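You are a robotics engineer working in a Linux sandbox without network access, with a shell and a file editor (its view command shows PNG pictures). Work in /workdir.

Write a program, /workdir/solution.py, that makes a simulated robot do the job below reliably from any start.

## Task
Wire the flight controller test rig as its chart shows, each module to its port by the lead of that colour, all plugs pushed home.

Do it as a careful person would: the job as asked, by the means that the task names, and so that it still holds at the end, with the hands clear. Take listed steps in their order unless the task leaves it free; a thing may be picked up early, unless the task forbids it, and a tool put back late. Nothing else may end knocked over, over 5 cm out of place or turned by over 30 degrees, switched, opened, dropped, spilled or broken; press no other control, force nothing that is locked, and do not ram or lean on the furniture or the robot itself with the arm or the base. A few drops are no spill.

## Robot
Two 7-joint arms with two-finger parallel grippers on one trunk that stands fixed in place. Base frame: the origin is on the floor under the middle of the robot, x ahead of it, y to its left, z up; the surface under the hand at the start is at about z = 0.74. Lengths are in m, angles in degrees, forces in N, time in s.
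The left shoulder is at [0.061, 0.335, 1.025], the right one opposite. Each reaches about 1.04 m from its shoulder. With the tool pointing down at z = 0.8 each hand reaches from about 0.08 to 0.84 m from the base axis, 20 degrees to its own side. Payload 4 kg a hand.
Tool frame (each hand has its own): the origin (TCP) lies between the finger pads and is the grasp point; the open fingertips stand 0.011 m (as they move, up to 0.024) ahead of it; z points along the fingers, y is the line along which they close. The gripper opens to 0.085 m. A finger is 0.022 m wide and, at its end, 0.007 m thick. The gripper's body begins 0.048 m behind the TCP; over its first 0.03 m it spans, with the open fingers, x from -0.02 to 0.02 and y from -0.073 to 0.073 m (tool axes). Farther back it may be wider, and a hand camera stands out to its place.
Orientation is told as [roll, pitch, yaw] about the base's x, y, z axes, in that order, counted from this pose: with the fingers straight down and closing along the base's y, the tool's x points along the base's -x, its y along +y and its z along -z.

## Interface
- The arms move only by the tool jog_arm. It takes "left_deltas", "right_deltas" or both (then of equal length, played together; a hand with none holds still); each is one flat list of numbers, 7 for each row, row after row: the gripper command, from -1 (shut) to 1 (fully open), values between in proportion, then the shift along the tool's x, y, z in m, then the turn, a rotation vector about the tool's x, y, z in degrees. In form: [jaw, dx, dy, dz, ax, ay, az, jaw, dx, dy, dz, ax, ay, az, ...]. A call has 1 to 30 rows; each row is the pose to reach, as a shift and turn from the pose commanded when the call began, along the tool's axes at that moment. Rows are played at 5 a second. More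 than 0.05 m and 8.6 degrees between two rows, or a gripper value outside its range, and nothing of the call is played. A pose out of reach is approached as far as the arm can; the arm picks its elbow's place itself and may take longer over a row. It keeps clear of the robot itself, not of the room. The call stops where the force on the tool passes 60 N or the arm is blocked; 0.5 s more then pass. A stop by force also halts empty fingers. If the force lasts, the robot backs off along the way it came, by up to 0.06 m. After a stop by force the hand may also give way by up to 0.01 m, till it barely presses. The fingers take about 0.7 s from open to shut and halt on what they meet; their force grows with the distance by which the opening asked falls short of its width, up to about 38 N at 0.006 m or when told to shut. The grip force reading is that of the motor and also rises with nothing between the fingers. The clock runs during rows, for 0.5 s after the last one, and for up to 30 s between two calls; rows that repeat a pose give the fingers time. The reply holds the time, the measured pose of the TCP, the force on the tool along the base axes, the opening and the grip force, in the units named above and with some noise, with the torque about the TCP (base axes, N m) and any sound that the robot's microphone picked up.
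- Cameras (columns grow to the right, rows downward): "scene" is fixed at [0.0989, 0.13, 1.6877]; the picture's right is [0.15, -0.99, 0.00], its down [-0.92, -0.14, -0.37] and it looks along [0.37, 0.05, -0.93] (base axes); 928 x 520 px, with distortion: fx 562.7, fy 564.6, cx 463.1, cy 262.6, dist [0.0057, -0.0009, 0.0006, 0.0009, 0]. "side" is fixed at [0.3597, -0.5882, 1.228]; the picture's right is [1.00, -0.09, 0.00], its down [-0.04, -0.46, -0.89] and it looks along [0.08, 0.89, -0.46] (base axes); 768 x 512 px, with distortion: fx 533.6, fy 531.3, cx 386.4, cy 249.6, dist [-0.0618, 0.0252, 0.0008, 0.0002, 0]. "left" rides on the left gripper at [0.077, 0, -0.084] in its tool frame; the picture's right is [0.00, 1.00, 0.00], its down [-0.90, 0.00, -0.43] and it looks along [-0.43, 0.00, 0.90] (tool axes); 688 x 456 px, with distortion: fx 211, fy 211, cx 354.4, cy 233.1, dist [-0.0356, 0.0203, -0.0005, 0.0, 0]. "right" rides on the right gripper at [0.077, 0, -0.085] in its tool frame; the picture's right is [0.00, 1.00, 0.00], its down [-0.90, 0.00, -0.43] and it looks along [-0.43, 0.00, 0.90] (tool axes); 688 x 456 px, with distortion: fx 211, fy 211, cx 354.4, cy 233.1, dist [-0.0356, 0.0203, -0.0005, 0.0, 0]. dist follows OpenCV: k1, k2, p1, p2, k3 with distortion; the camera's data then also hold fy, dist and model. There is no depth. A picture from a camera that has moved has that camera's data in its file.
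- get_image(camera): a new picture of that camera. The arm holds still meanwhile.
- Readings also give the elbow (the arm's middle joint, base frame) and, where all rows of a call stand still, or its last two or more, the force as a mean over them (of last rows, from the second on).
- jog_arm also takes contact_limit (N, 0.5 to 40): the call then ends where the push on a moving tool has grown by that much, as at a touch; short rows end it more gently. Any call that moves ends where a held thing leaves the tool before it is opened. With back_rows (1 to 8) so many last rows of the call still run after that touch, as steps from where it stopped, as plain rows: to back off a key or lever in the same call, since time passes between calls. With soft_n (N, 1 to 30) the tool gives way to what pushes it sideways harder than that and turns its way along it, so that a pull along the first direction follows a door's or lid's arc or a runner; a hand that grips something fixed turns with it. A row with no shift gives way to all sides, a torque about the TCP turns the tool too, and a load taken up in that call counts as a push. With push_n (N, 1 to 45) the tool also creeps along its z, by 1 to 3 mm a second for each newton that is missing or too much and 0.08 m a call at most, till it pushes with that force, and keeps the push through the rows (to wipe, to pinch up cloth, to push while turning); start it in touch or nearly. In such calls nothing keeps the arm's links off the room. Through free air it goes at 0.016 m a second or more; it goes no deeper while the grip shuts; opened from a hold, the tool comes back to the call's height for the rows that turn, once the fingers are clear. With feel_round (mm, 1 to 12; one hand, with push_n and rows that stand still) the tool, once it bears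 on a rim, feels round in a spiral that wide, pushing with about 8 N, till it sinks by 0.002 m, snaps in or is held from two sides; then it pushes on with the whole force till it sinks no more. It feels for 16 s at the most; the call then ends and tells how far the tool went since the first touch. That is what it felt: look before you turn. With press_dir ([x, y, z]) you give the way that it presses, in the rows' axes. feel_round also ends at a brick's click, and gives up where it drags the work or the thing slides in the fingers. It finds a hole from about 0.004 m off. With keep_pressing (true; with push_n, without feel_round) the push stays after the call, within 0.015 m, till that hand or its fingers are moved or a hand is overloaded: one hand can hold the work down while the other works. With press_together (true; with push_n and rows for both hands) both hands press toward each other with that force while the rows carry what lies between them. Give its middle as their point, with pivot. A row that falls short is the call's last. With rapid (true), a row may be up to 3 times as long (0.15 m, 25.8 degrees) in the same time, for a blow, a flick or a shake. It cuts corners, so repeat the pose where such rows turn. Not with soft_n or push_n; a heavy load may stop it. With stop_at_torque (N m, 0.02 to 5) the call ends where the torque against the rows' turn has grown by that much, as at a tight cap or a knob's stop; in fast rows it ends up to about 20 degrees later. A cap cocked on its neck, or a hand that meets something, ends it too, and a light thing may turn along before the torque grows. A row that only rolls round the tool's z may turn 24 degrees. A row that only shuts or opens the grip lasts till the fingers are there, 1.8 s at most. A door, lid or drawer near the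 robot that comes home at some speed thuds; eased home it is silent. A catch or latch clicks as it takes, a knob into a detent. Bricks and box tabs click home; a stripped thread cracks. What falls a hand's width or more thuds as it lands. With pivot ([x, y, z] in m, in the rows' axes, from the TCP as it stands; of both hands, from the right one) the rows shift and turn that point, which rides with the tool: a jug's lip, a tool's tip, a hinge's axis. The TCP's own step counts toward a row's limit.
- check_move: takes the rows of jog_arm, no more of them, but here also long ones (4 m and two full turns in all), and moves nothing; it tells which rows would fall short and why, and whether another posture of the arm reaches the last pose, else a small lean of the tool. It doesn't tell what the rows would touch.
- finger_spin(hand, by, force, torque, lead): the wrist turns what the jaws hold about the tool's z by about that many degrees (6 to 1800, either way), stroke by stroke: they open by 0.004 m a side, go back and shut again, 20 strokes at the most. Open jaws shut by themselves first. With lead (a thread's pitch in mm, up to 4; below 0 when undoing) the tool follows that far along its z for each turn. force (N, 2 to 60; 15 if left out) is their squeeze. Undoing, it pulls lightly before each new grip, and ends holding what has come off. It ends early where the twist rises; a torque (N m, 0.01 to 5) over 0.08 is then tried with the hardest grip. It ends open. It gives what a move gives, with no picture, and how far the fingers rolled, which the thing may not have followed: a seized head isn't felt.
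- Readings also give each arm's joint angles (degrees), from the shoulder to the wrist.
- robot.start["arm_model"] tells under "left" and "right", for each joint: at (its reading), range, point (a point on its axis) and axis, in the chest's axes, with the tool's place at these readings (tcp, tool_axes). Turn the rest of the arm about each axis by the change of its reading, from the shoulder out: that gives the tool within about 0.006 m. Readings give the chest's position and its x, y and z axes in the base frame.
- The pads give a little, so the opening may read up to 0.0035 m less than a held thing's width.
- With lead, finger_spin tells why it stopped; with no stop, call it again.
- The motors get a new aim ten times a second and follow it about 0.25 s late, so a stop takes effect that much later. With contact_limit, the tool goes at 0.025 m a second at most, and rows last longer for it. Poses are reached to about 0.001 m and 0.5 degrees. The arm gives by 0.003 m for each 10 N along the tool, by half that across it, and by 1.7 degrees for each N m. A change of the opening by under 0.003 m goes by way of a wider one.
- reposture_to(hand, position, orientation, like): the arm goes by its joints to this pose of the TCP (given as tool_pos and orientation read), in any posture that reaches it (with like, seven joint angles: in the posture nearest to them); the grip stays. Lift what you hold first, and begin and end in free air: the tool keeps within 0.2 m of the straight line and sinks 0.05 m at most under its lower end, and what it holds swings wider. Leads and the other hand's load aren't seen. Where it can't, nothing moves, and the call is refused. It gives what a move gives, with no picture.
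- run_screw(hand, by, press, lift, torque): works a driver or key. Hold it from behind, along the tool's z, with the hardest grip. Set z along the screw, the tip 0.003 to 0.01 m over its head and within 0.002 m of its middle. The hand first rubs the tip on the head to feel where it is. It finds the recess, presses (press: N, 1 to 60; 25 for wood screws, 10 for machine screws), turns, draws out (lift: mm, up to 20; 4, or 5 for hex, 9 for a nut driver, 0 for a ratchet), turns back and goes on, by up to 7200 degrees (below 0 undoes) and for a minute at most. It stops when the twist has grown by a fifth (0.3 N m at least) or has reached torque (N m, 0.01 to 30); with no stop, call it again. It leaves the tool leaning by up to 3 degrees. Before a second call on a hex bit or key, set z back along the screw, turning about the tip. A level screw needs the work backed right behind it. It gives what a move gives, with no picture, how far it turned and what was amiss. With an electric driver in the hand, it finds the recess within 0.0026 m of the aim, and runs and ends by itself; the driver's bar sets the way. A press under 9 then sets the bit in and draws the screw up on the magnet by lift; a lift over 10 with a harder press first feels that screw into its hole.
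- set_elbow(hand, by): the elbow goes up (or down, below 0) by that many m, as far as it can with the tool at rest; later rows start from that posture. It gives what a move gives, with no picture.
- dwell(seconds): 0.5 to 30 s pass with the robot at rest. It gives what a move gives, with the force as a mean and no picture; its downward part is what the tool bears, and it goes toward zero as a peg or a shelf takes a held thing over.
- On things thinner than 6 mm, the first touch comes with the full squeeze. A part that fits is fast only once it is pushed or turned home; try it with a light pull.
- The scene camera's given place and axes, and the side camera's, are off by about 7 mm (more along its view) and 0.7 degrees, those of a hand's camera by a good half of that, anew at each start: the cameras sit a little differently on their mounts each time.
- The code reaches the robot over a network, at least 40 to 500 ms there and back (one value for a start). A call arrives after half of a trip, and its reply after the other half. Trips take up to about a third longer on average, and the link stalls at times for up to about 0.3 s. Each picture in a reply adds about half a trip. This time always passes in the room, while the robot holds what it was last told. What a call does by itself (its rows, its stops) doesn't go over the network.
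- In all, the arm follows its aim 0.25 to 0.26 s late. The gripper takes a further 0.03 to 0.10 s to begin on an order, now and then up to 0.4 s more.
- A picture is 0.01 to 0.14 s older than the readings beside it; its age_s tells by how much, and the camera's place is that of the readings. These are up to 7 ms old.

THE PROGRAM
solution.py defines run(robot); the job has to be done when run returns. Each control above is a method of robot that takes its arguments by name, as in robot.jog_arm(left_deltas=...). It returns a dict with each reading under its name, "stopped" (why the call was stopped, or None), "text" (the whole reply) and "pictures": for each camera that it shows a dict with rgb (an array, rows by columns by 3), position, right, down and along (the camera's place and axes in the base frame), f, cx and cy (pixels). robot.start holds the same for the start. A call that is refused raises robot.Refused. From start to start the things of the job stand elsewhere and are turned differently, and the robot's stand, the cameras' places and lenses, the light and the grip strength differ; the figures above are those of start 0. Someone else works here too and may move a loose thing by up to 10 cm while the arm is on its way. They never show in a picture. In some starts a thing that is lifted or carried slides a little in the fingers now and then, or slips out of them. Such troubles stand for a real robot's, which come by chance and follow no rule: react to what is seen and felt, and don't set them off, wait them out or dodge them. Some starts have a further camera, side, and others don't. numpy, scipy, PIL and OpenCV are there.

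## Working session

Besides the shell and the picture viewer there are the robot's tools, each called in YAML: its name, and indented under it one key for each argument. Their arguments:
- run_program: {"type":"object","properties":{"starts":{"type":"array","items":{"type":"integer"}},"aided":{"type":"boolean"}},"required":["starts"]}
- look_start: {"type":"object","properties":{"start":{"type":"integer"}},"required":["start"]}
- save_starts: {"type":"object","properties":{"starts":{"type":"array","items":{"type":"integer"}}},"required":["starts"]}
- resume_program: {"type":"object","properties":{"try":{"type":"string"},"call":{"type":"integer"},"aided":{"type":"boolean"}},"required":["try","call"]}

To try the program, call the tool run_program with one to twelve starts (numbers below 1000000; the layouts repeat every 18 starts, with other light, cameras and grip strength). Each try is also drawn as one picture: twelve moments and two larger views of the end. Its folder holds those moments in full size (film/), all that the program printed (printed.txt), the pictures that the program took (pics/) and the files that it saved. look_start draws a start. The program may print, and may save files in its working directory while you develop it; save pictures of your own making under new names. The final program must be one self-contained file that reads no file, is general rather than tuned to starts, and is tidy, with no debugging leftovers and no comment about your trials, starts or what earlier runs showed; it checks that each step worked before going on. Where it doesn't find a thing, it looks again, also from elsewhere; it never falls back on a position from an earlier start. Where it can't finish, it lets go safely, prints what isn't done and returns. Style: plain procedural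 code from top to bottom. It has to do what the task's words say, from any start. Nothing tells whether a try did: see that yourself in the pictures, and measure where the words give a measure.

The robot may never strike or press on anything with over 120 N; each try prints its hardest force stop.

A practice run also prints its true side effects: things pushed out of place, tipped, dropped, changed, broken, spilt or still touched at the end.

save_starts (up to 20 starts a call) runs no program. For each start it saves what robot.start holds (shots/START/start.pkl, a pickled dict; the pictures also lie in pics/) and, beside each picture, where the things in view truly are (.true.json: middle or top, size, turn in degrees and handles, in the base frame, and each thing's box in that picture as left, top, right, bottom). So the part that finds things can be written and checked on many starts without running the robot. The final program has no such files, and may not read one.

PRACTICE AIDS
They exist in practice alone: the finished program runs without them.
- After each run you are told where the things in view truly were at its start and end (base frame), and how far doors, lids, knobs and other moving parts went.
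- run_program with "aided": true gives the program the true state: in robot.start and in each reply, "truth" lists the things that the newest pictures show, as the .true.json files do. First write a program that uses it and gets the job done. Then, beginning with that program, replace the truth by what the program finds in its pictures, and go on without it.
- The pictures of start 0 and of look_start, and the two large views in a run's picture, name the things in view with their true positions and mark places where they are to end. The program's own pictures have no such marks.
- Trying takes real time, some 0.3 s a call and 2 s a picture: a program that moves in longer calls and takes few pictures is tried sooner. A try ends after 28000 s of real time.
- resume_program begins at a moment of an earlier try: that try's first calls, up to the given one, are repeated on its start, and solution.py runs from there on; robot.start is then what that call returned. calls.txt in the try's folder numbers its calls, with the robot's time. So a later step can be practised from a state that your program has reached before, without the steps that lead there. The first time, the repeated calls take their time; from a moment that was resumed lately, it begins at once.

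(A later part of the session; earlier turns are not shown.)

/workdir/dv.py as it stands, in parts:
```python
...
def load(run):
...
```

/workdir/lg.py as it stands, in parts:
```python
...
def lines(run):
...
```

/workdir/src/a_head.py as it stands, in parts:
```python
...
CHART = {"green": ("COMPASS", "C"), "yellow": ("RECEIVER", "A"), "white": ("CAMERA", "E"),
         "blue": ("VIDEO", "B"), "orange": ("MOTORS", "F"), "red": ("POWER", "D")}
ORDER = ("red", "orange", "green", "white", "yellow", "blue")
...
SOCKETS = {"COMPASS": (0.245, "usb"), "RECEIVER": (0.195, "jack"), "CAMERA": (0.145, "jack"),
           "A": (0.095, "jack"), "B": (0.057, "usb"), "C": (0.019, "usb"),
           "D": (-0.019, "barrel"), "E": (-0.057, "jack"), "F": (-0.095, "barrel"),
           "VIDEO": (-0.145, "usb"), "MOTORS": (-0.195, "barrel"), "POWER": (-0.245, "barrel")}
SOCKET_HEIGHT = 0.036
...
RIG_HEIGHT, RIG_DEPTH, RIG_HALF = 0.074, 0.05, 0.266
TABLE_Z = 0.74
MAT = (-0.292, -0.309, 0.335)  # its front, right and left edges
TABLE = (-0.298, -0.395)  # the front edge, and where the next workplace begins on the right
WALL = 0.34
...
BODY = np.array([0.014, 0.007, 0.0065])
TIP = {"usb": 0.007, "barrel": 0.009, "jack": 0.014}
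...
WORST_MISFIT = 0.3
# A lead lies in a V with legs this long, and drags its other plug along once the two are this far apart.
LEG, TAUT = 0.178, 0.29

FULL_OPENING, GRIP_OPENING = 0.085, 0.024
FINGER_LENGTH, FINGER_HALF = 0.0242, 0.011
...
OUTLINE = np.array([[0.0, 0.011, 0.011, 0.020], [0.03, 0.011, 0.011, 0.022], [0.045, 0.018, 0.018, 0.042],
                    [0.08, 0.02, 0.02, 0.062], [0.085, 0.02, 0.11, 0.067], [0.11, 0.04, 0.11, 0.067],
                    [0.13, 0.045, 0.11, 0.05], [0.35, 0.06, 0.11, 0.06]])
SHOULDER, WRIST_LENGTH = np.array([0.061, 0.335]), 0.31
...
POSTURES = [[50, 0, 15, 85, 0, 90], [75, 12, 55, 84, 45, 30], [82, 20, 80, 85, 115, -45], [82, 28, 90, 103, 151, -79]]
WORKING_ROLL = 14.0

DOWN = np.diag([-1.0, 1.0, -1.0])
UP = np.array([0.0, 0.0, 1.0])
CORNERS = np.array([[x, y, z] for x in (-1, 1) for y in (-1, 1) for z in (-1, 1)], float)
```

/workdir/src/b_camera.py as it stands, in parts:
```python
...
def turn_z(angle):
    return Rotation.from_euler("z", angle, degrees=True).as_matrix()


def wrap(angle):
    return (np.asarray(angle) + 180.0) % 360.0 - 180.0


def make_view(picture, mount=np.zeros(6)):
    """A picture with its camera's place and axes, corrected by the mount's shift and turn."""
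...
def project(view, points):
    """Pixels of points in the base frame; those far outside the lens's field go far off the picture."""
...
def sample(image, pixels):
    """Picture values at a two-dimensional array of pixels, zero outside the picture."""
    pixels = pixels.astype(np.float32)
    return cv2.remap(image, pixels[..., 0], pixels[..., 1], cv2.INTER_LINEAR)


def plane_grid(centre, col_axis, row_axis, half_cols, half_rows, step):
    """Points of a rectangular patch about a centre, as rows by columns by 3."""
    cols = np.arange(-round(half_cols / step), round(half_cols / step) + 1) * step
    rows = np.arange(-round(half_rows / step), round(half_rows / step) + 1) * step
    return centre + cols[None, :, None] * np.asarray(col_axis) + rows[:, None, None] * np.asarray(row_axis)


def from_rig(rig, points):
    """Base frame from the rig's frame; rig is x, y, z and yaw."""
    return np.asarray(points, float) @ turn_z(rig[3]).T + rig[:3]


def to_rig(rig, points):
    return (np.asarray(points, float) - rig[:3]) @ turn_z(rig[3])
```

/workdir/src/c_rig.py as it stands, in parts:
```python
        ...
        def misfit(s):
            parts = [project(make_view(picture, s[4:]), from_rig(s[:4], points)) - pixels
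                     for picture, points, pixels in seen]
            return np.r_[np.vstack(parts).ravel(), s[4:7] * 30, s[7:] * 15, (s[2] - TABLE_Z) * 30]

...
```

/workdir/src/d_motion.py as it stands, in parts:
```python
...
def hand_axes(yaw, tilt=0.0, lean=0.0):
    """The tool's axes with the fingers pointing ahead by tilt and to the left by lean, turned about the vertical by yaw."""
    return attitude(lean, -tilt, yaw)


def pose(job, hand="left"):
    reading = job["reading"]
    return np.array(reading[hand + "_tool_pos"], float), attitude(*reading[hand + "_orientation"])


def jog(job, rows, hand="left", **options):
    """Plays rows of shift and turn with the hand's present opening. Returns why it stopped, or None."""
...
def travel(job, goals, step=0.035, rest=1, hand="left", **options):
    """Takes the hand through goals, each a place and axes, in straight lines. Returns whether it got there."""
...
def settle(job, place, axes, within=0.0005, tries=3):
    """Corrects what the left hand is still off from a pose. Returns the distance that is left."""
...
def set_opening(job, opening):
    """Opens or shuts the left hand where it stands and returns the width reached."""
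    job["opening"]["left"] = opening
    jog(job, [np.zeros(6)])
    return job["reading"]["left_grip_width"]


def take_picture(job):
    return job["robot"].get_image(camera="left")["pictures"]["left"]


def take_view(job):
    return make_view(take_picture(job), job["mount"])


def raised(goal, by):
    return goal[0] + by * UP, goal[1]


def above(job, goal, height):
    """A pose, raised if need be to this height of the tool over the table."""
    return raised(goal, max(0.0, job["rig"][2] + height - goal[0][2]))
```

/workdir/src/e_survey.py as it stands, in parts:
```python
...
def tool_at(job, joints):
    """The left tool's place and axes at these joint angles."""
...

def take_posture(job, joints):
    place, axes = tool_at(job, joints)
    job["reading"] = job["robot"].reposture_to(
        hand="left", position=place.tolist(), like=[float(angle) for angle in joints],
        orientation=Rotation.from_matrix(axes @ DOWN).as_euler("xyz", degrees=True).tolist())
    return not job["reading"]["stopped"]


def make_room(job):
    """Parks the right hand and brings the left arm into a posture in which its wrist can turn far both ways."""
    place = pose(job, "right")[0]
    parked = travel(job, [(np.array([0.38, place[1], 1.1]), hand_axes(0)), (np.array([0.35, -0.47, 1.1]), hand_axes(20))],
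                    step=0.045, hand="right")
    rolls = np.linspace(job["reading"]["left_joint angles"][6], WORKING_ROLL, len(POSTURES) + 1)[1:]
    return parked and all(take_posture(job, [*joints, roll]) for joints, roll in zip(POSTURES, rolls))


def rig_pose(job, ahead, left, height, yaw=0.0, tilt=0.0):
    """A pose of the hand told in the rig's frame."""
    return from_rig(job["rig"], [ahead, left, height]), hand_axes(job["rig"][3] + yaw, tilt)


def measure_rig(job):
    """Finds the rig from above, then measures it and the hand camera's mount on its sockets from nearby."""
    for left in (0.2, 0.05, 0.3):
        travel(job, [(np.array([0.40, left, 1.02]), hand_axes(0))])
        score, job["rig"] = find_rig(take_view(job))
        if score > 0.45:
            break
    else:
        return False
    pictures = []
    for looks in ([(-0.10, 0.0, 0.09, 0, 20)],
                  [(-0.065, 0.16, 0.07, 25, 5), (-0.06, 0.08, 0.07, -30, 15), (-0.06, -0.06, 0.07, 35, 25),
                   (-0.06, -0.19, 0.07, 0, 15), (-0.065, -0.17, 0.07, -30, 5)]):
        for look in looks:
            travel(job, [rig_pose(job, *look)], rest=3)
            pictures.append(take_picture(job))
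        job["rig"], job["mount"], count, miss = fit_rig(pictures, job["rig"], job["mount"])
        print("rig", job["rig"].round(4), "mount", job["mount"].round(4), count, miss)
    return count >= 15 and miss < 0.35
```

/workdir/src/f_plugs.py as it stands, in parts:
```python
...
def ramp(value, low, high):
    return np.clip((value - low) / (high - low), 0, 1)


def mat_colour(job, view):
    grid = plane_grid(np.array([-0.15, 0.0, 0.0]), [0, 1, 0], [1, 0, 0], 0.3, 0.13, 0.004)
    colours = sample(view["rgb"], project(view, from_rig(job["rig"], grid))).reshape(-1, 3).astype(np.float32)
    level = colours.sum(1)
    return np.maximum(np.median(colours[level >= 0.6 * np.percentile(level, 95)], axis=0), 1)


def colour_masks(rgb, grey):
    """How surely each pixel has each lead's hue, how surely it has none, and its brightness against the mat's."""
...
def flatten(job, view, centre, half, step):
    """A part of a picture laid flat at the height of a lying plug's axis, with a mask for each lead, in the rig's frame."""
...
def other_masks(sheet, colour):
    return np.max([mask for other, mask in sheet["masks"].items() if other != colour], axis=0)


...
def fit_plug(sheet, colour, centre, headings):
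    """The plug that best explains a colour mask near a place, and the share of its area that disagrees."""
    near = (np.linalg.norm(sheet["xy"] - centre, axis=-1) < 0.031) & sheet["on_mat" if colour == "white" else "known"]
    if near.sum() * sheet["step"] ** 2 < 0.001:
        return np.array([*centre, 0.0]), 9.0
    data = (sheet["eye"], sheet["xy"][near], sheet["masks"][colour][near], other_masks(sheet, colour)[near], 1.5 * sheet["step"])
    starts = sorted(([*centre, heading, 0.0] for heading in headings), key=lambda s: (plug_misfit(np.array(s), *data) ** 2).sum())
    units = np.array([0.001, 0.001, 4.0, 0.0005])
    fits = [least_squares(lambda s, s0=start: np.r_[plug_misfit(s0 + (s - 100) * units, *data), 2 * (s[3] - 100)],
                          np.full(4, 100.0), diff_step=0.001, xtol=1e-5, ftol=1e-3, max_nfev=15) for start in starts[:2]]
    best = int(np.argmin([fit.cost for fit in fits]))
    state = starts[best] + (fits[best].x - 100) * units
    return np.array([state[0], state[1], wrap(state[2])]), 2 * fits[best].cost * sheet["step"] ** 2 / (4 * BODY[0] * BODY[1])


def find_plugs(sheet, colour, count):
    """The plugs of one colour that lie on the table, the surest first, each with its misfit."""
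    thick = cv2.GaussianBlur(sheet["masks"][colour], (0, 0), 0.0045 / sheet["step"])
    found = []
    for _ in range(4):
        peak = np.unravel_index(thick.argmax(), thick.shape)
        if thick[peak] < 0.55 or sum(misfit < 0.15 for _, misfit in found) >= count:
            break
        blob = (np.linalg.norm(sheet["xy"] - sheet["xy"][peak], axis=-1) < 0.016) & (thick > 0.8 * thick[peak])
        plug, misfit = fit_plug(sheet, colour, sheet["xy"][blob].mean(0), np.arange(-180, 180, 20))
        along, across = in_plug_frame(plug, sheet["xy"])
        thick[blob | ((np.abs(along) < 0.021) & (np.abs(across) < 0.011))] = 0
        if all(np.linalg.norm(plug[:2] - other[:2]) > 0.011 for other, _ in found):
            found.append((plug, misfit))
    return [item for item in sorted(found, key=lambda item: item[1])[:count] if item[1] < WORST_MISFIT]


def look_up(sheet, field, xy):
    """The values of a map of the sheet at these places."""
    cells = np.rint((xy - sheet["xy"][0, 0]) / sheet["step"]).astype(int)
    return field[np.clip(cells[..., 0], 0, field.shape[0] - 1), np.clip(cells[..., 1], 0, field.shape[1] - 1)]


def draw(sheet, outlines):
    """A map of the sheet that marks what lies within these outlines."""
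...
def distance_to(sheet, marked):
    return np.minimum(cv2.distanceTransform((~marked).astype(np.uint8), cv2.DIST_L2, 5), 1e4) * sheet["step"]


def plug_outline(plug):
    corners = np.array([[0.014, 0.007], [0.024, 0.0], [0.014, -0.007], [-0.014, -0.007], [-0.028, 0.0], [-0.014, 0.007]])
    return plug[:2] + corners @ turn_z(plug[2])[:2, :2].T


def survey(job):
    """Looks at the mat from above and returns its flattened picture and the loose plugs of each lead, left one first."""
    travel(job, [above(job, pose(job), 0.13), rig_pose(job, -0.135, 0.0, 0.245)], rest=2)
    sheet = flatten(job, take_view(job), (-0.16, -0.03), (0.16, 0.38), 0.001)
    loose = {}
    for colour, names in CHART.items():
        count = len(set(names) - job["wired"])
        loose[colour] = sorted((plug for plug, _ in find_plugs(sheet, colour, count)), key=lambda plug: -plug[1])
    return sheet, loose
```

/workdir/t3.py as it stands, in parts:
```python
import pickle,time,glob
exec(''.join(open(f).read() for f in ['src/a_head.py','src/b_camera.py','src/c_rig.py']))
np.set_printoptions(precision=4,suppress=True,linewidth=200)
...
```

View /workdir/tmp/m.png

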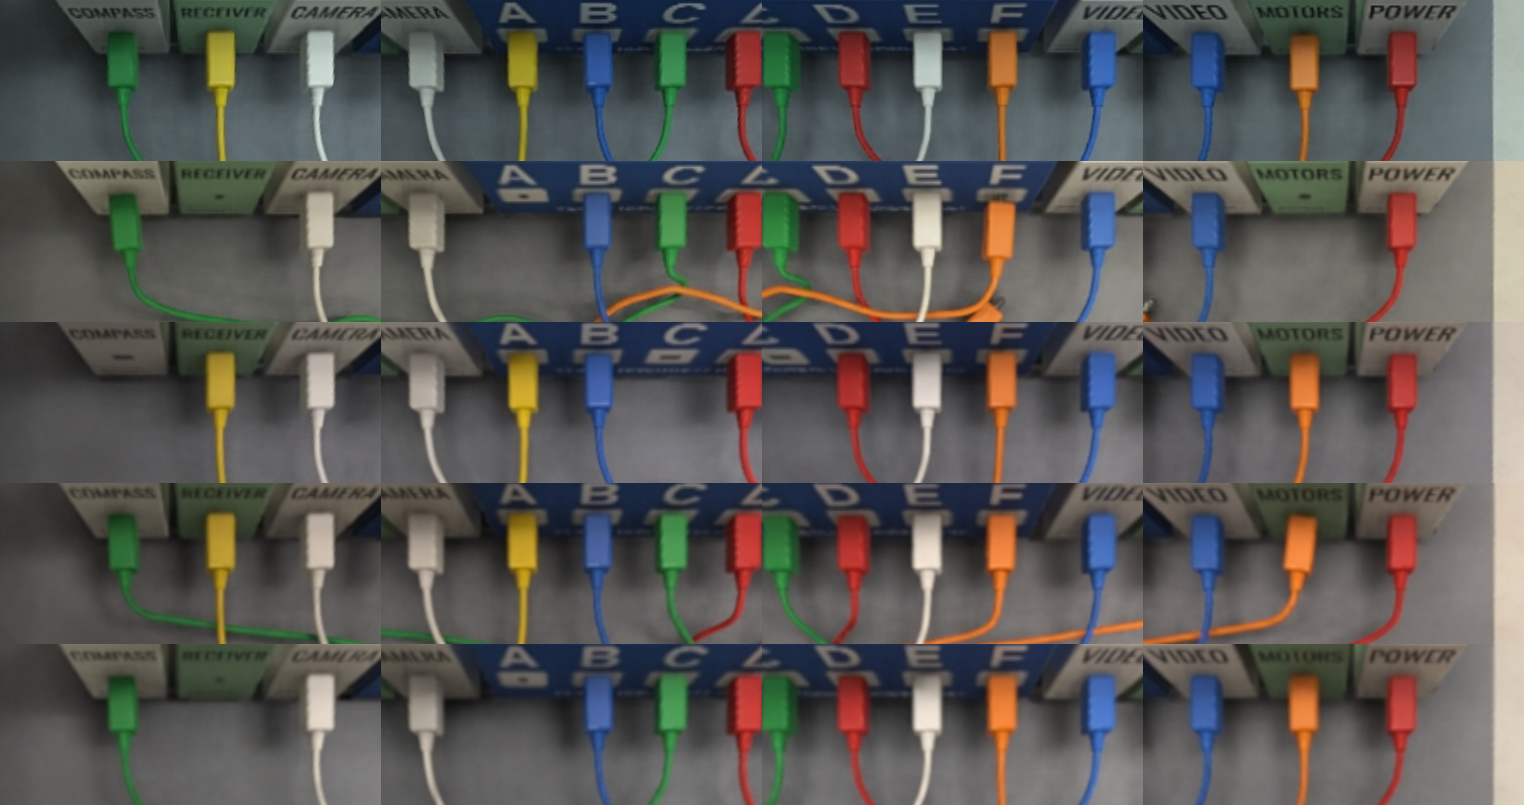

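```bash
cd /workdir && mkdir -p old/v012 && cp src/*.py old/v012/ && python3 - <<'E'
import re
def sub(f,a,b):
    s=open(f).read(); assert s.count(a)==1,(f,a,s.count(a)); open(f,'w').write(s.replace(a,b))
sub('src/a_head.py','''# A lead lies in a V with legs this long, and drags its other plug along once the two are this far apart.
LEG, TAUT = 0.178, 0.29
''','''# A lead lies in a V with legs this long.
LEG = 0.178
# The held plug's way from a freely hanging lead to a lying one: its distance from the other plug's place, and its height.
LAYING_PATH = ((0.04, 0.42), (0.04, 0.375), (0.11, 0.32), (0.17, 0.24), (0.22, 0.15))
CARRY_HEIGHT = 0.125
''')
sub('src/a_head.py','''WORKING_ROLL = 14.0
''','''WORKING_ROLL = 14.0
SURVEY_POSTURE = [72.0, 36.0, 94.0, 104.0, 143.0, -79.0, 27.0]
VIEWPOINTS = ((-0.135, 0.0, 0.245), (-0.10, -0.18, 0.22), (-0.08, 0.16, 0.22))
''')
sub('src/e_survey.py','''    for looks in ([(-0.10, 0.0, 0.09, 0, 20)],
                  [(-0.065, 0.16, 0.07, 25, 5), (-0.06, 0.08, 0.07, -30, 15), (-0.06, -0.06, 0.07, 35, 25),
                   (-0.06, -0.19, 0.07, 0, 15), (-0.065, -0.17, 0.07, -30, 5)]):''','''    for looks in ([(-0.09, -0.05, 0.09, 0, 12)],
                  [(-0.06, -0.19, 0.07, 0, 18), (-0.065, -0.17, 0.07, -30, 5), (-0.06, -0.08, 0.07, 35, 18),
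                   (-0.06, 0.08, 0.07, -30, 12), (-0.065, 0.16, 0.07, 25, 5)]):''')
sub('src/e_survey.py','''def take_posture(job, joints):
    place, axes = tool_at(job, joints)
    job''','''def take_posture(job, goal, joints):
    place, axes = goal
    job''')
sub('src/e_survey.py','''    return parked and all(take_posture(job, [*joints, roll]) for joints, roll in zip(POSTURES, rolls))''',
'''    return parked and all(take_posture(job, tool_at(job, joints), joints) for joints in np.c_[POSTURES, rolls])''')
sub('src/d_motion.py','''def above(job, goal, height):
    """A pose, raised if need be to this height of the tool over the table."""
    return raised(goal, max(0.0, job["rig"][2] + height - goal[0][2]))
''','''def within_reach(goal):
    """A pose tipped away from the shoulder as far as the arm needs to reach it at its height."""
    place, axes = goal
    outward = np.r_[place[:2] - SHOULDER, 0.0]
    span = np.linalg.norm(outward)
    longest = np.interp(place[2] - TABLE_Z, [0.05, 0.13, 0.25, 0.42], [0.72, 0.70, 0.58, 0.33])
    missing = np.arcsin(np.clip((span - longest) / WRIST_LENGTH, -1, 0.8)) - np.arcsin(axes[:, 2] @ outward / span)
    return place, Rotation.from_rotvec(np.cross(outward / span, UP) * max(missing, 0.0)).as_matrix() @ axes


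def above(goal, height=CARRY_HEIGHT):
    """A pose, raised if need be to this height of the tool over the table."""
    return within_reach(raised(goal, max(0.0, TABLE_Z + height - goal[0][2])))
''')
s=open('src/f_plugs.py').read()
s=s.replace('''    """The plugs of one colour that lie on the table, the surest first, each with its misfit."""''','''    """What looks like plugs of one colour on the table, the surest first: place, heading and misfit."""''')
s=s.replace('''sum(misfit < 0.15 for _, misfit in found)''','''sum(plug[3] < 0.15 for plug in found)''')
s=s.replace('''        plug, misfit = fit_plug(sheet, colour, sheet["xy"][blob]''','''        plug = fit_plug(sheet, colour, sheet["xy"][blob]''')
s=s.replace('''for other, _ in found):
            found.append((plug, misfit))
    return [item for item in sorted(found, key=lambda item: item[1])[:count] if item[1] < WORST_MISFIT]''','''for other in found):
            found.append(plug)
    return sorted(found, key=lambda plug: plug[3])[:count]''')
s=s.replace('''    """The plug that best explains a colour mask near a place, and the share of its area that disagrees."""''','''    """The plug that best explains a colour mask near a place: x, y, heading and the share of its area that disagrees."""''')
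s=s.replace('''return np.array([*centre, 0.0]), 9.0''','''return np.array([*centre, 0.0, 9.0])''')
s=s.replace('''    return np.array([state[0], state[1], wrap(state[2])]), 2 * fits[best].cost * sheet["step"] ** 2 / (4 * BODY[0] * BODY[1])''','''    return np.array([state[0], state[1], wrap(state[2]), 2 * fits[best].cost * sheet["step"] ** 2 / (4 * BODY[0] * BODY[1])])''')
s=s[:s.index('def survey(')]+'''def cable_points(sheet, colour):
    """Places along a lead where its cable runs straight and alone, each with the cable's heading."""
    step = sheet["step"]
    smooth = cv2.GaussianBlur(sheet["masks"][colour], (0, 0), 0.0015 / step)
    along_x, along_y = np.gradient(smooth)
    xx, xy, yy = (cv2.GaussianBlur(term, (0, 0), 0.005 / step) for term in (along_x ** 2, along_x * along_y, along_y ** 2))
    heading = np.degrees(np.arctan2(-2 * xy, yy - xx)) / 2
    ridge = smooth * (np.hypot(2 * xy, xx - yy) > 0.75 * (xx + yy)) * (cv2.GaussianBlur(smooth, (0, 0), 0.008 / step) < 0.26)
    points = []
    while ridge.max() > 0.35 and len(points) < 30:
        peak = np.unravel_index(ridge.argmax(), ridge.shape)
        points.append(np.array([*sheet["xy"][peak], heading[peak], 0.0]))
        ridge[np.linalg.norm(sheet["xy"] - sheet["xy"][peak], axis=-1) < 0.014] = 0
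    return points


def survey(job, viewpoint):
    """Looks at the mat from above and returns its flattened picture and the loose plugs of each lead."""
    goal = within_reach(rig_pose(job, *viewpoint))
    travel(job, [above(pose(job)), goal], rest=2)
    if viewpoint == VIEWPOINTS[0] and np.abs(job["reading"]["left_joint angles"] - job["posture"]).max() > 15:
        take_posture(job, goal, SURVEY_POSTURE)
        job["posture"] = np.array(job["reading"]["left_joint angles"])
    sheet = flatten(job, take_view(job), (-0.16, -0.03), (0.16, 0.38), 0.001)
    return sheet, {colour: find_plugs(sheet, colour, len(set(names) - job["wired"])) for colour, names in CHART.items()}


def looks_home(job, view, colour, socket):
    """Whether a picture from above shows a plug of this colour in a socket, standing out no farther than it should."""
    grid = plane_grid(np.array([-0.03, SOCKETS[socket][0], SOCKET_HEIGHT + BODY[2]]), [0, 1, 0], [1, 0, 0], 0.019, 0.014, 0.0005)
    masks, plain, level = colour_masks(sample(view["rgb"], project(view, from_rig(job["rig"], grid))), mat_colour(job, view))
    back, aside = -grid[:, 0, 0], np.abs(grid[0, :, 1] - SOCKETS[socket][0])
    masks["white"] = plain * ramp(level / np.median(level[:, aside > 0.014]), 1.15, 1.4)
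    cover = ramp(masks[colour][:, aside < 0.0055].mean(1), 0.6, 0.9)
    eye = to_rig(job["rig"], view["origin"])
    rear_face = (-eye[0] - 2 * BODY[0]) * 2 * BODY[2] / (eye[2] - SOCKET_HEIGHT + BODY[2])
    excess = back.min() + cover.mean() * np.ptp(back) - 2 * BODY[0] - rear_face
    print("home", socket, round(excess, 4))
    return -0.006 < excess < 0.002
'''
open('src/f_plugs.py','w').write(s)
E
cat > src/g_grip.py <<'E'


# ---------------------------------------------------------------- choosing a grip

def fixed_things(job):
    """Points on the rig's face, the wall and the plugs that are home, in the base frame."""
    face = plane_grid(np.array([0.0, 0.0, 0.046]), [0, 1, 0], UP, RIG_HALF, 0.03, 0.006)
    wall = plane_grid(np.array([-0.15, WALL, 0.36]), [1, 0, 0], UP, 0.27, 0.36, 0.015)
    plugs = [CORNERS * BODY + [-BODY[0] - back, SOCKETS[name][0], SOCKET_HEIGHT] for name in job["wired"] for back in (0, 0.01)]
    return from_rig(job["rig"], np.vstack([face.reshape(-1, 3), wall.reshape(-1, 3), *plugs]))


def clearance(things, goal):
    """How far the hand, opened for a plug, stays from these points."""
    x, y, z = ((things - goal[0]) @ goal[1]).T
    behind = FINGER_LENGTH - z
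    ahead, camera, side = (np.interp(behind, OUTLINE[:, 0], column) for column in OUTLINE.T[1:])
    return np.max([-x - ahead, x - camera, np.abs(y) - side, -behind], axis=0).min()


def reach_margin(goal):
    """How far a pose near the table lies within the ring that the left arm reaches."""
    span = np.linalg.norm((goal[0] - WRIST_LENGTH * goal[1][:, 2])[:2] - SHOULDER)
    return min(span - 0.245, 0.72 - span)


def roll_margin(job, xy, heading):
    """About how far the wrist can still turn when the hand has this heading at places in the rig's frame."""
    x, y = np.moveaxis(xy @ turn_z(job["rig"][3])[:2, :2].T + job["rig"][:2] - SHOULDER, -1, 0)
    return 175 - np.abs(85 - 70 * np.hypot(x, y) + 1.1 * np.degrees(np.arctan2(y, x)) - job["rig"][3] - heading)


def grip_pose(job, plug, grip):
    """The hand's pose about a lying plug, with the fingertips just over the height of a lying cable."""
    axes = hand_axes(job["rig"][3] + plug[2] + grip["turn"], grip["tilt"], grip["lean"])
    tips = np.array([*plug[:2], 0.004 + FINGER_HALF * abs(np.sin(np.radians(grip["tilt"])))])
    return from_rig(job["rig"], tips + grip["along"] * turn_z(plug[2])[:, 0]) - FINGER_LENGTH * axes[:, 2], axes


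def can_plug_in(grip):
    return grip["kind"] != "cable" and grip["turn"] == 0 and -0.008 < grip["along"] < -0.003 and grip["tilt"] > -7


def find_grips(job, sheet, loose, colour, target, kind):
    """The grips on a lying plug or cable that the arm reaches and that hit nothing fixed, with costs for what is in their way."""
    things, cables = fixed_things(job), other_masks(sheet, colour)
    neighbours = draw(sheet, [plug_outline(other) for other in sum(loose.values(), [])
                              if kind == "cable" or np.linalg.norm(other[:2] - target[:2]) > 0.009])
    lengthwise, crosswise = turn_z(target[2]).T[:2, :2]
    turn = 0 if abs(target[2]) < 160 and roll_margin(job, target[:2], target[2]) > 20 else 180
    shifts = ((-0.0035, 0.0), (-0.007, 0.4), (0.004, 1.0), (-0.014, 1.5), (0.013, 1.5)) if kind == "plug" else ((0.0, 0.0),)
    slants = ((7, 0), (0, 0), (14, 0), (-6, 0), (21, 0), (-14, 0), (7, 8), (0, 8), (7, -8)) if kind == "plug" else ((0, 0),)
    grips = []
    for along, along_cost in shifts:
        patch = plane_grid(target[:2] + along * lengthwise, lengthwise, crosswise, 0.012, 0.021, 0.001)
        cable, block = look_up(sheet, cables, patch), look_up(sheet, neighbours, patch)
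        clutter = (12 * ramp(block.sum(), 0, 25) + (3 if kind == "plug" else 12) * ramp(cable.sum(), 10, 90)
                   + 8 * ramp(cable[17:26].sum(), 4, 20))
        for tilt, lean in slants:
            grip = {"kind": kind, "target": target, "turn": turn, "along": along, "tilt": tilt, "lean": lean}
            goal = grip_pose(job, target, grip)
            room, reach = clearance(things, goal), reach_margin(goal)
            if room > 0.002 and reach > 0:
                tight = 2 * ramp(-room, -0.009, -0.002) + 2 * ramp(-reach, -0.025, 0.0)
                grips.append({**grip, "cost": float(clutter + along_cost + tight + 0.03 * abs(tilt - 6) + 0.05 * abs(lean))})
    return grips


def socket_grip(socket):
    """The grip that takes a plug out of its socket."""
    return {"kind": "socket", "socket": socket, "target": np.array([-BODY[0], SOCKETS[socket][0], 0.0, 0.0]),
            "turn": 0, "along": -0.007, "tilt": 7, "lean": 0, "cost": 0.0}


def choose_grip(job, sheet, loose, colour, to_socket):
    """The best way to take a lead: by a loose plug, else by its plug that is home, else by its cable close to a plug."""
    def cost(grip):
        setbacks = sum(other == colour and np.linalg.norm(place - grip["target"][:2]) < 0.03 for other, place in job["failed"])
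        nearest = min((np.linalg.norm(plug[:2] - grip["target"][:2]) for plug in loose[colour]), default=0.0)
        detour = {"plug": 5 * (to_socket and not can_plug_in(grip)), "socket": 8, "cable": 8 + 30 * nearest}[grip["kind"]]
        return grip["cost"] + detour + 4.5 * setbacks

    grips = [grip for plug in loose[colour] if plug[3] < WORST_MISFIT for grip in find_grips(job, sheet, loose, colour, plug, "plug")]
    home = [name for name in CHART[colour] if name in job["wired"]]
    if home:
        grips.append(socket_grip(home[0]))
    elif min(map(cost, grips), default=99) > 8:
        grips += [grip for point in cable_points(sheet, colour) for grip in find_grips(job, sheet, loose, colour, point, "cable")]
    return min(grips, key=cost, default=None)
E
cat > src/h_plan.py <<'E'


# ---------------------------------------------------------------- planning the next move

def home_of(socket):
    return np.array([-BODY[0], SOCKETS[socket][0]])


def heading_of(direction):
    return np.degrees(np.arctan2(direction[..., 1], direction[..., 0]))


def bend_of(one, other):
    """Where a lead's bend comes to lie, on the robot's side of its two plugs."""
    span = (one - other) * np.where(one[..., 1:] < other[..., 1:], -1, 1)
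    width = np.maximum(np.linalg.norm(span, axis=-1, keepdims=True), 1e-6)
    return (one + other) / 2 + span[..., ::-1] * [-1, 1] / width * np.sqrt(np.maximum(LEG ** 2 - width ** 2 / 4, 0))


def loop_outline(colour):
    """The part of the mat that a lead covers once both its plugs are home."""
    right, left = sorted(SOCKETS[name][0] for name in CHART[colour])
    depth, middle = bend_of(*map(home_of, CHART[colour]))
    return [(0, left), (-0.06, left), (depth, middle + 0.015), (depth, middle - 0.015), (-0.06, right), (0, right)]


def along_line(sheet, field, start, end):
    """A map's values at points spread along straight lines."""
    return look_up(sheet, field, start[..., None, :] + (end - start)[..., None, :] * np.linspace(0.1, 1, 9)[:, None])


def cost_maps(job, sheet, loose, colour, reserved):
    """What it costs to have a lead's plug lie, land or stay at each place, and its cable lie or be dragged there.

    The loops of the reserved leads are still to be laid and must not come to lie over this lead."""
    x, y = np.moveaxis(sheet["xy"], -1, 0)
    others = [other for other in CHART if other != colour and not set(CHART[other]) <= job["wired"]]
    any_cable = distance_to(sheet, other_masks(sheet, colour) > 0.4)
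    loose_cable = distance_to(sheet, sum((sheet["masks"][other] for other in others), 0 * x) > 0.4)
    loose_plug = distance_to(sheet, draw(sheet, [plug_outline(plug) for other in others for plug in loose[other]]))
    loops = draw(sheet, [loop_outline(other) for other in reserved])
    from_loops = distance_to(sheet, loops) - distance_to(sheet, ~loops)
    span = np.linalg.norm(from_rig(job["rig"], np.dstack([x, y, 0 * x]))[..., :2] - SHOULDER, axis=-1)
    right_end = MAT[1] if colour == "white" else TABLE[1]
    crowded = 5 * ramp(-any_cable, -0.028, -0.008) ** 2 + 8 * ramp(-loose_plug, -0.04, -0.015) ** 2
    awkward = (6 * ramp(x, -0.08, -0.03) + 6 * ramp(y, 0.24, 0.28) + 20 * ramp(-x, 0.235, 0.285)
               + 10 * ramp(right_end - y, -0.045, -0.01) + 10 * ramp(-span, -0.275, -0.215) + 10 * ramp(span, 0.69, 0.76))
    stay = 15 * ramp(-from_loops, -0.04, -0.02) + 4 * ramp(-from_loops, -0.09, -0.04) + 60 * np.maximum(-from_loops, 0)
    return {"lie": crowded + awkward + stay, "stay": stay,
            "land": cv2.GaussianBlur(crowded + awkward + stay, (0, 0), 0.012 / sheet["step"]),
            "drag": 6 * ramp(-loose_plug, -0.03, -0.005) + 1.5 * ramp(-loose_cable, -0.015, -0.005),
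            "cable": ((30 if reserved else 12) * ramp(-loose_plug, -0.025, -0.005) + 4 * ramp(-loose_cable, -0.015, -0.005)
                      + 3 * (from_loops < 0) + 10 * ramp(y, WALL - 0.02, WALL + 0.02) + 10 * ramp(x, -0.03, 0.0)
                      + 3 * ramp(right_end - y, 0.0, 0.03))}


def lying_cost(sheet, maps, held, other):
    """The cost of a lead's cable when its held plug ends at one place and its other plug lies at another."""
    bend, apart = bend_of(held, other), np.linalg.norm(held - other, axis=-1)
    cable = sum(along_line(sheet, maps["cable"], end, bend).mean(-1) for end in (held, other))
    return cable + 4 * ramp(-apart, -0.19, -0.13) + 8 * ramp(-np.abs(held - other)[..., 1], -0.11, 0.0) + 1000 * (apart > 0.26)


def landing_cost(job, sheet, maps, socket, next_socket, landing):
    """The cost of landing a lead's other plug at a place while the held one goes into a socket."""
    home, next_home = home_of(socket), home_of(next_socket)
    bend, last_bend = bend_of(home, landing), bend_of(home, next_home)
    crossed = (landing[..., 1] - home[1]) * (next_home[1] - home[1]) <= 0
    heading = heading_of(landing - [-0.06, home[1]])
    askew = 3 * ramp(np.abs(heading), 115, 160) + 4 * ramp(-roll_margin(job, landing, heading), -45, -20)
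    swept = np.maximum(*(along_line(sheet, maps["drag"], start, last_bend).max(-1) for start in (bend, (bend + landing) / 2)))
    return look_up(sheet, maps["land"], landing) + lying_cost(sheet, maps, home, landing) + askew + swept + 1000 * crossed


def plan_move(job, sheet, loose, colour, reserved):
    """A lead's next move: into a socket, or out of the way if loops are reserved. None if it cannot be taken.

    The move has a landing place for the lead's other plug unless that one stays in its socket,
    and a spot at which the held plug is laid down if it does not go in."""
    grip = choose_grip(job, sheet, loose, colour, not reserved)
    if grip is None:
        return None
    maps, names = cost_maps(job, sheet, loose, colour, reserved), CHART[colour]
    spots = plane_grid(np.array([-0.165, -0.06]), [0, 1], [1, 0], 0.31, 0.09, 0.015).reshape(-1, 2)
    home = [name for name in names if name in job["wired"] and name != grip.get("socket")]
    socket = landing = None
    if reserved:
        cost = (look_up(sheet, maps["land"], spots)[:, None] + look_up(sheet, maps["lie"], spots)
                + lying_cost(sheet, maps, spots[None], spots[:, None]))
        landing = spots[cost.min(1).argmin()]
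    elif home:
        socket, cost = names[1 - names.index(home[0])], np.zeros(1)
    else:
        cost = np.array([landing_cost(job, sheet, maps, *pair, spots) for pair in (names, names[::-1])])
        socket, landing = names[cost.min(1).argmin()], spots[cost.min(0).argmin()]
    other = home_of(home[0]) if landing is None else landing
    spot_cost = look_up(sheet, maps["lie"], spots) + lying_cost(sheet, maps, spots, other)
    if socket:
        side = np.sign(2 * SOCKETS[socket][0] - sum(SOCKETS[name][0] for name in names))
        spot_cost += 10 * ((spots[:, 1] - other[1]) * side < 0) + 1000 * (np.linalg.norm(spots - grip["target"][:2], axis=-1) < 0.04)
    spot = spots[spot_cost.argmin()]
    heading = np.clip(heading_of(0.85 * spot + 0.15 * other - bend_of(spot, other)), -70, 70)
    in_the_way = look_up(sheet, maps["stay"], np.array([plug[:2] for plug in loose[colour]]).reshape(-1, 2)).sum()
    return {"colour": colour, "grip": grip, "socket": socket, "landing": landing, "spot": np.array([*spot, heading]),
            "cost": float(cost.min()), "gain": float(in_the_way - look_up(sheet, maps["stay"], np.array([spot, other])).sum())}


def choose_move(job, sheet, loose, open_leads):
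    """The next move: loose leads are taken out from where the first open lead's loop will lie, then that lead is plugged in."""
    room = distance_to(sheet, draw(sheet, [loop_outline(open_leads[0])]))
    moves = [plan_move(job, sheet, loose, other, open_leads[:rank]) for rank, other in enumerate(open_leads)
             if rank and job["cleared"].count(other) < 3 and not job["wired"] & set(CHART[other])
             and any(look_up(sheet, room, plug[:2]) < 0.025 for plug in loose[other])]
    moves = [move for move in moves if move and move["gain"] > 5]
    if not moves:
        return plan_move(job, sheet, loose, open_leads[0], [])
    move = min(moves, key=lambda move: move["cost"] + move["grip"]["cost"])
    job["cleared"].append(move["colour"])
    return move
E
cat > src/i_handle.py <<'E'


# ---------------------------------------------------------------- handling a lead

def held_pose(job, ahead, left, height, heading=0.0):
    """The hand's pose that puts the held plug's middle level at a place in the rig's frame."""
    axes = hand_axes(job["rig"][3] + heading, job["held"]["tilt"])
    return from_rig(job["rig"], [ahead, left, height]) - axes @ job["held"]["offset"], axes


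def best_grip(job, sheet, loose, move, plug):
    """The cheapest grip on a plug with which the arm also reaches the move's end."""
    def cost(grip):
        end = (-0.02, SOCKETS[move["socket"]][0], 0.06, 0.0) if move["socket"] else (*move["spot"][:2], 0.03, move["spot"][2])
        unfit = move["socket"] is not None and not can_plug_in(grip)
        return grip["cost"] + 5 * ramp(-reach_margin(rig_pose(job, *end, grip["tilt"])), -0.025, 0.01) + 5 * unfit
    return min(find_grips(job, sheet, loose, move["colour"], plug, "plug"), key=cost, default=None)


def hover(job, goal):
    return travel(job, [above(pose(job)), above(goal), raised(goal, 0.055)], rest=2)


def aim_at_plug(job, loose, move):
    """Looks at a lying plug from close by, following it if it has moved. Returns the grip for it, or None."""
    grip = move["grip"]
    for _ in range(3):
        plug = grip["target"]
        if not hover(job, grip_pose(job, plug, grip)):
            return None
        sheet = flatten(job, take_view(job), plug[:2], (0.06, 0.06), 0.0007)
        seen = fit_plug(sheet, move["colour"], plug[:2], [plug[2], plug[2] + 180])
        grip = best_grip(job, sheet, loose, move, seen)
        print("hover", seen, grip)
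        if seen[3] > WORST_MISFIT or grip is None:
            return None
        if np.linalg.norm(seen[:2] - plug[:2]) < 0.008 and abs(wrap(seen[2] - plug[2])) < 15:
            return grip
    return None


def take_hold(job, loose, move):
    """Closes the fingers on a lying plug, a plug in its socket or a cable. Returns whether they hold just that."""
    kind = move["grip"]["kind"]
    grip = aim_at_plug(job, loose, move) if kind == "plug" else move["grip"]
    if grip is None:
        return False
    height = SOCKET_HEIGHT if kind == "socket" else BODY[2]
    goal = raised(grip_pose(job, grip["target"], grip), height - BODY[2])
    if not ((kind == "plug" or hover(job, goal)) and travel(job, [raised(goal, 0.055), raised(goal, 0.035)], step=0.02, rest=0)
            and travel(job, [goal], step=0.005, contact_limit=10)):
        print("blocked", pose(job)[0] - goal[0])
        return False
    settle(job, *raised(goal, -0.0035 if kind == "cable" else 0.0), within=0.001, tries=1)
    width = set_opening(job, 0.0)
    print("width", round(width, 4))
    if not (width < 0.006 if kind == "cable" else 0.012 < width < 0.0158):
        set_opening(job, GRIP_OPENING)
        return False
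    place, axes = pose(job)
    job["held"] = {**grip, "width": width, "offset": axes.T @ (from_rig(job["rig"], [*grip["target"][:2], height]) - place) * [1, 0, 1]}
    if kind == "socket":
        travel(job, [held_pose(job, -0.045, grip["target"][1], height)], step=0.005)
        job["heard"].clear()
    return still_held(job)


def still_held(job):
    return job["reading"]["left_grip_width"] > job["held"]["width"] - 0.003


def free_heading(job, heading, places):
    """The hand's heading nearest to the one that points the held plug so, with room for the hand at all these places."""
    things, wanted = fixed_things(job), wrap(heading + job["held"]["turn"])
    for turn in np.clip(wanted, -110, 110) * np.linspace(1, 0, 9):
        goals = [within_reach(held_pose(job, *place, turn)) for place in places]
        if (all(clearance(things, goal) > 0.012 for goal in goals) and reach_margin(goals[-1]) > 0.005
                and roll_margin(job, np.array(places)[:, :2], turn).min() > 25):
            break
    return turn


def hang_free(job, sheet, colour):
    """Lifts the held lead over its own middle till it hangs clear, which draws it out from among the other leads."""
    start, mask = to_rig(job["rig"], pose(job)[0])[:2], sheet["masks"][colour] > 0.5
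    top = np.clip(np.vstack([start, sheet["xy"][mask]]).mean(0) + [0.03, 0.0], [-0.16, -0.34], [-0.06, 0.23])
    heading = wrap(job["held"]["target"][2] + job["held"]["turn"])
    goals = [within_reach(held_pose(job, *(start + (top - start) * part), height, heading * (1 - part)))
             for part, height in ((0.15, 0.13), (0.55, 0.25), (1.0, LAYING_PATH[0][1]))]
    return travel(job, [raised(pose(job), 0.05), *goals], step=0.02, rest=4) and still_held(job)


def lay_out(job, landing, end):
    """Lets the hanging plug down on its landing place and lays the cable from there towards end."""
    length = max(np.linalg.norm(end - landing), LAYING_PATH[-1][0])
    places = [(*(landing + (end - landing) * away / length), height) for away, height in LAYING_PATH]
    heading = free_heading(job, heading_of(end - landing), places)
    goals = [within_reach(held_pose(job, *place, heading)) for place in places]
    # The hanging lead swings once in six rows, so a move of four times as many leaves it calm.
    step = np.linalg.norm(goals[0][0] - pose(job)[0]) / 23.5 + 1e-6
    if not travel(job, goals[:1], step=step, rest=6):
        return False
    print("laying", heading_of(end - landing), heading)
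    take_picture(job)
    return travel(job, goals[1:], step=0.015) and still_held(job)


def lay_down(job, spot):
    """Lays the held plug on the mat, coming from its cable's side so that the cable trails behind it."""
    place = (*spot[:2], BODY[2] + 0.0005)
    goal = held_pose(job, *place, free_heading(job, spot[2], [place]))
    behind = goal[0] - 0.025 * turn_z(spot[2])[:, 0], goal[1]
    if clearance(fixed_things(job), behind) < 0.008 or reach_margin(behind) < 0.005:
        behind = goal
    if not travel(job, [above(pose(job)), above(behind), above(behind, 0.085), raised(goal, 0.025)], step=0.025):
        print("fell short", job["reading"]["stopped"], job["reading"]["left_joint angles"])
        goal = raised(pose(job), goal[0][2] - pose(job)[0][2])
    if still_held(job):
        travel(job, [goal], step=0.005, contact_limit=6)


def gap_to_home(job):
    place, axes = pose(job)
    return -to_rig(job["rig"], place + axes @ job["held"]["offset"])[0] - BODY[0]


def plug_in(job, socket):
    """Pushes the held plug into a socket, feeling for it if need be. Returns whether it snapped home."""
    left, kind = SOCKETS[socket]
    over = held_pose(job, -0.06, left, SOCKET_HEIGHT + 0.01)
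    before = held_pose(job, -BODY[0] - TIP[kind] - 0.005, left, SOCKET_HEIGHT)
    if not travel(job, [above(pose(job)), above(over), over], step=0.025, rest=2) or not still_held(job):
        print("carry", job["reading"]["stopped"], job["reading"]["left_joint angles"])
        return False
    take_picture(job)
    for feel in (False, True):
        travel(job, [before], step=0.01)
        settle(job, *before)
        if not still_held(job):
            break
        count = len(job["heard"])
        if feel:
            inward = pose(job)[1].T @ turn_z(job["rig"][3])[:, 0]
            jog(job, [np.zeros(6)] * 3, push_n=18, feel_round=5, press_dir=inward.tolist())
        else:
            travel(job, [held_pose(job, -BODY[0] + 0.013, left, SOCKET_HEIGHT)], step=0.0025, rest=2, contact_limit=18)
        print("push", socket, job["held"]["width"], round(gap_to_home(job), 4), job["heard"][count:])
        if any("snap" in line for line in job["heard"][count:]):
            return True
    travel(job, [before, over], step=0.01)
    return False


def make_move(job, sheet, loose, move):
    """Takes a lead, lays it out afresh if it is free, and puts the held plug into its socket or down on the mat."""
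    job["wired"].discard(move["grip"].get("socket"))
    if not take_hold(job, loose, move):
        job["failed"].append((move["colour"], move["grip"]["target"][:2]))
    else:
        socket = move["socket"] if can_plug_in(job["held"]) else None
        end = np.array([-0.06, SOCKETS[socket][0]]) if socket else move["spot"][:2]
        laid = move["landing"] is None or (hang_free(job, sheet, move["colour"]) and lay_out(job, move["landing"], end))
        if laid and socket and plug_in(job, socket):
            job["wired"].add(socket)
        elif still_held(job):
            lay_down(job, move["spot"])
            if move["socket"]:
                job["failed"].append((move["colour"], move["spot"][:2]))
    if job["held"]:
        set_opening(job, GRIP_OPENING)
        job["held"] = None


def check_sockets(job):
    """Looks along the rig, and puts in afresh each plug that does not look home; an empty socket counts as open again."""
    doubtful = []
    for first in range(0, len(SOCKETS), 3):
        names = list(SOCKETS)[first:first + 3]
        if job["wired"] & set(names):
            travel(job, [above(pose(job)), above(rig_pose(job, 0.0, SOCKETS[names[1]][0], 0.14))], rest=2)
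            view = take_view(job)
            doubtful += [(colour, name) for colour in CHART for name in CHART[colour]
                         if name in job["wired"] & set(names) and not looks_home(job, view, colour, name)]
    job["heard"].clear()
    for colour, name in doubtful:
        print("reseat", name)
        make_move(job, None, None, {"colour": colour, "grip": socket_grip(name), "socket": name, "landing": None,
                                    "spot": np.array([-0.11, SOCKETS[name][0], 0.0])})
E
cat > src/x_run.py <<'E'


# ---------------------------------------------------------------- the job

def wire_rig(job):
    """Plugs the leads in one after the other, looking afresh before every move."""
    lost, misses = [], 0
    job["opening"]["left"] = GRIP_OPENING
    for _ in range(50):
        if job["wired"] == set(SOCKETS) or any("pop" in line for line in job["heard"]):
            check_sockets(job)
        open_leads = [colour for colour in ORDER if colour not in lost and not set(CHART[colour]) <= job["wired"]]
        if not open_leads:
            return
        sheet, loose = survey(job, VIEWPOINTS[misses])
        print("state", set(job["wired"]), list(job["failed"]), loose)
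        move = choose_move(job, sheet, loose, open_leads)
        print("move", move)
        if move:
            make_move(job, sheet, loose, move)
        elif misses == len(VIEWPOINTS) - 1:
            lost.append(open_leads[0])
        misses = 0 if move else (misses + 1) % len(VIEWPOINTS)


def run(robot):
    job = {"robot": robot, "reading": robot.start, "opening": {"left": FULL_OPENING, "right": FULL_OPENING},
           "heard": [], "mount": np.zeros(6), "rig": None, "posture": np.zeros(7),
           "held": None, "wired": set(), "failed": [], "cleared": []}
    make_room(job)
    measure_rig(job)
    wire_rig(job)
    sheet, loose = survey(job, VIEWPOINTS[0])
    print("state", set(job["wired"]), list(job["failed"]), loose)
    print("END", len(job["wired"]), len(job["failed"]))
E
cat > t22.py <<'E'
from dv import *
import builtins
for r in sys.argv[1:]:
    L,pics,rig,mount=load(r); job={'rig':rig}; out=[]
    for k,p in enumerate(pics[-4:]):
        v=make_view(p,mount)
        for name in list(SOCKETS)[3*k:3*k+3]:
            c=[c for c in CHART if name in CHART[c]][0]
            print=lambda *a: out.append(f'{a[1][:3]}:{a[2]*1000:.1f}')
            looks_home(job,v,c,name)
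    builtins.print(r,' '.join(out))
E
python3 t22.py 012_start{0,1,2,3,5,8,10,14}
```

```text
home COMPASS 0.0001
home RECEIVER 0.002
home CAMERA 0.0127
home A 0.0027
home B 0.0007
home C -0.0007
home D -0.0004
home E -0.0006
home F 0.0022
home VIDEO -0.0008
home MOTORS 0.0034
home POWER 0.0012
012_start0 
home COMPASS -0.0007
home RECEIVER 0.0018
home CAMERA -0.0149
home A 0.0027
home B -0.0002
home C -0.0006
home D 0.001
home E -0.0151
home F 0.0019
home VIDEO -0.0017
home MOTORS 0.0028
home POWER 0.0011
012_start1 
home COMPASS 0.0003
home RECEIVER 0.0023
home CAMERA 0.0118
home A 0.0029
home B 0.0015
home C -0.0016
home D 0.001
home E -0.0006
home F 0.0018
home VIDEO -0.0007
home MOTORS 0.0023
home POWER 0.0004
012_start2 
home COMPASS -0.002
home RECEIVER -0.0151
home CAMERA -0.0019
home A -0.0149
home B 0.0001
home C -0.0003
home D 0.0007
home E 0.0001
home F 0.0036
home VIDEO -0.0014
home MOTORS -0.0149
home POWER 0.001
012_start3 
home COMPASS -0.0003
home RECEIVER -0.0154
home CAMERA -0.0025
home A -0.0155
home B 0.0001
home C -0.0008
home D 0.0013
home E 0.0052
home F 0.0024
home VIDEO 0.0002
home MOTORS 0.003
home POWER 0.001
012_start5 
home COMPASS 0.0003
home RECEIVER 0.0021
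home CAMERA 0.0118
home A 0.0028
home B 0.0007
home C -0.0008
home D 0.0006
home E -0.0013
home F 0.0018
home VIDEO -0.001
home MOTORS 0.0028
home POWER 0.0013
012_start8 
home COMPASS -0.0152
home RECEIVER 0.0016
home CAMERA 0.0128
home A 0.0026
home B -0.0003
home C -0.0153
home D 0.0007
home E 0.0001
home F 0.0015
home VIDEO -0.0008
home MOTORS 0.0028
home POWER 0.0011
012_start10 
home COMPASS -0.0013
home RECEIVER 0.0015
home CAMERA 0.0122
home A 0.0023
home B -0.0008
home C -0.0008
home D 0.0006
home E 0.0014
home F 0.002
home VIDEO -0.0014
home MOTORS 0.0005
home POWER 0.001
012_start14 
```

```bash
cd /workdir && python3 - <<'E'
s=open('src/f_plugs.py').read()
s=s[:s.index('def looks_home(')]+'''def looks_home(job, view, colour, socket):
    """Whether a picture from above shows a plug of this colour in a socket, standing out no farther than it should."""
    grid = plane_grid(np.array([-0.028, SOCKETS[socket][0], SOCKET_HEIGHT + BODY[2]]), [0, 1, 0], [1, 0, 0], 0.018, 0.012, 0.0005)
    rgb = sample(view["rgb"], project(view, from_rig(job["rig"], grid))).astype(np.float32)
    back, aside = -grid[:, 0, 0], np.abs(grid[0, :, 1] - SOCKETS[socket][0])
    top = np.median(rgb[back < 0.024][:, aside < 0.004], axis=(0, 1))
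    ground = np.median(rgb[back > 0.026][:, aside > 0.008], axis=(0, 1))
    masks, plain, level = colour_masks(top[None], np.maximum(ground, 1))
    if not (plain * level > 1.25 if colour == "white" else masks[colour] > 0.5):
        print("home", socket, -1)
        return False
    likeness = ramp((rgb - ground) @ (top - ground) / np.sum((top - ground) ** 2), 0.3, 0.7)
    width = likeness[:, aside < 0.011].sum(1)
    length = back.min() + np.ptp(back) * ramp(width / max(width[back < 0.024].mean(), 1), 0.55, 0.85).mean()
    print("home", socket, round(length, 4))
    return length < 0.0315
'''
open('src/f_plugs.py','w').write(s)
E
cat > t22.py <<'E'
import dv
from dv import *
for r in sys.argv[1:]:
    L,pics,rig,mount=load(r); job={'rig':rig}; out=[]
    for k,p in enumerate(pics[-4:]):
        v=make_view(p,mount)
        for name in list(SOCKETS)[3*k:3*k+3]:
            c=[c for c in CHART if name in CHART[c]][0]
            dv.print=lambda *a: out.append(f'{a[1][:3]}:{a[2]*1000:.1f}')
            looks_home(job,v,c,name)
    print(r,' '.join(out))
E
python3 t22.py 012_start{0,1,2,3,5,8,10,14}
```

```text
012_start0 COM:28.9 REC:28.0 CAM:27.9 A:28.6 B:27.7 C:27.4 D:28.9 E:28.2 F:27.9 VID:28.4 MOT:29.5 POW:29.3
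012_start1 COM:28.9 REC:27.3 CAM:-1000.0 A:29.1 B:27.5 C:27.6 D:28.9 E:-1000.0 F:27.8 VID:27.8 MOT:28.2 POW:28.9
012_start2 COM:29.1 REC:27.9 CAM:27.8 A:28.2 B:28.6 C:26.9 D:29.1 E:27.8 F:28.0 VID:27.7 MOT:27.9 POW:28.4
012_start3 COM:30.2 REC:-1000.0 CAM:27.9 A:-1000.0 B:27.7 C:27.4 D:29.2 E:28.5 F:33.2 VID:28.5 MOT:-1000.0 POW:28.6
012_start5 COM:29.1 REC:-1000.0 CAM:27.4 A:-1000.0 B:27.6 C:27.3 D:29.2 E:28.5 F:28.3 VID:28.1 MOT:28.0 POW:28.7
012_start8 COM:28.2 REC:27.8 CAM:27.8 A:28.3 B:27.8 C:27.3 D:29.0 E:27.8 F:27.7 VID:28.1 MOT:28.2 POW:28.7
012_start10 COM:-1000.0 REC:27.6 CAM:27.7 A:28.8 B:27.5 C:-1000.0 D:29.0 E:27.8 F:27.3 VID:28.0 MOT:28.5 POW:28.8
012_start14 COM:28.9 REC:27.3 CAM:27.3 A:27.9 B:26.9 C:27.2 D:28.9 E:28.0 F:28.0 VID:28.0 MOT:28.6 POW:28.5
```

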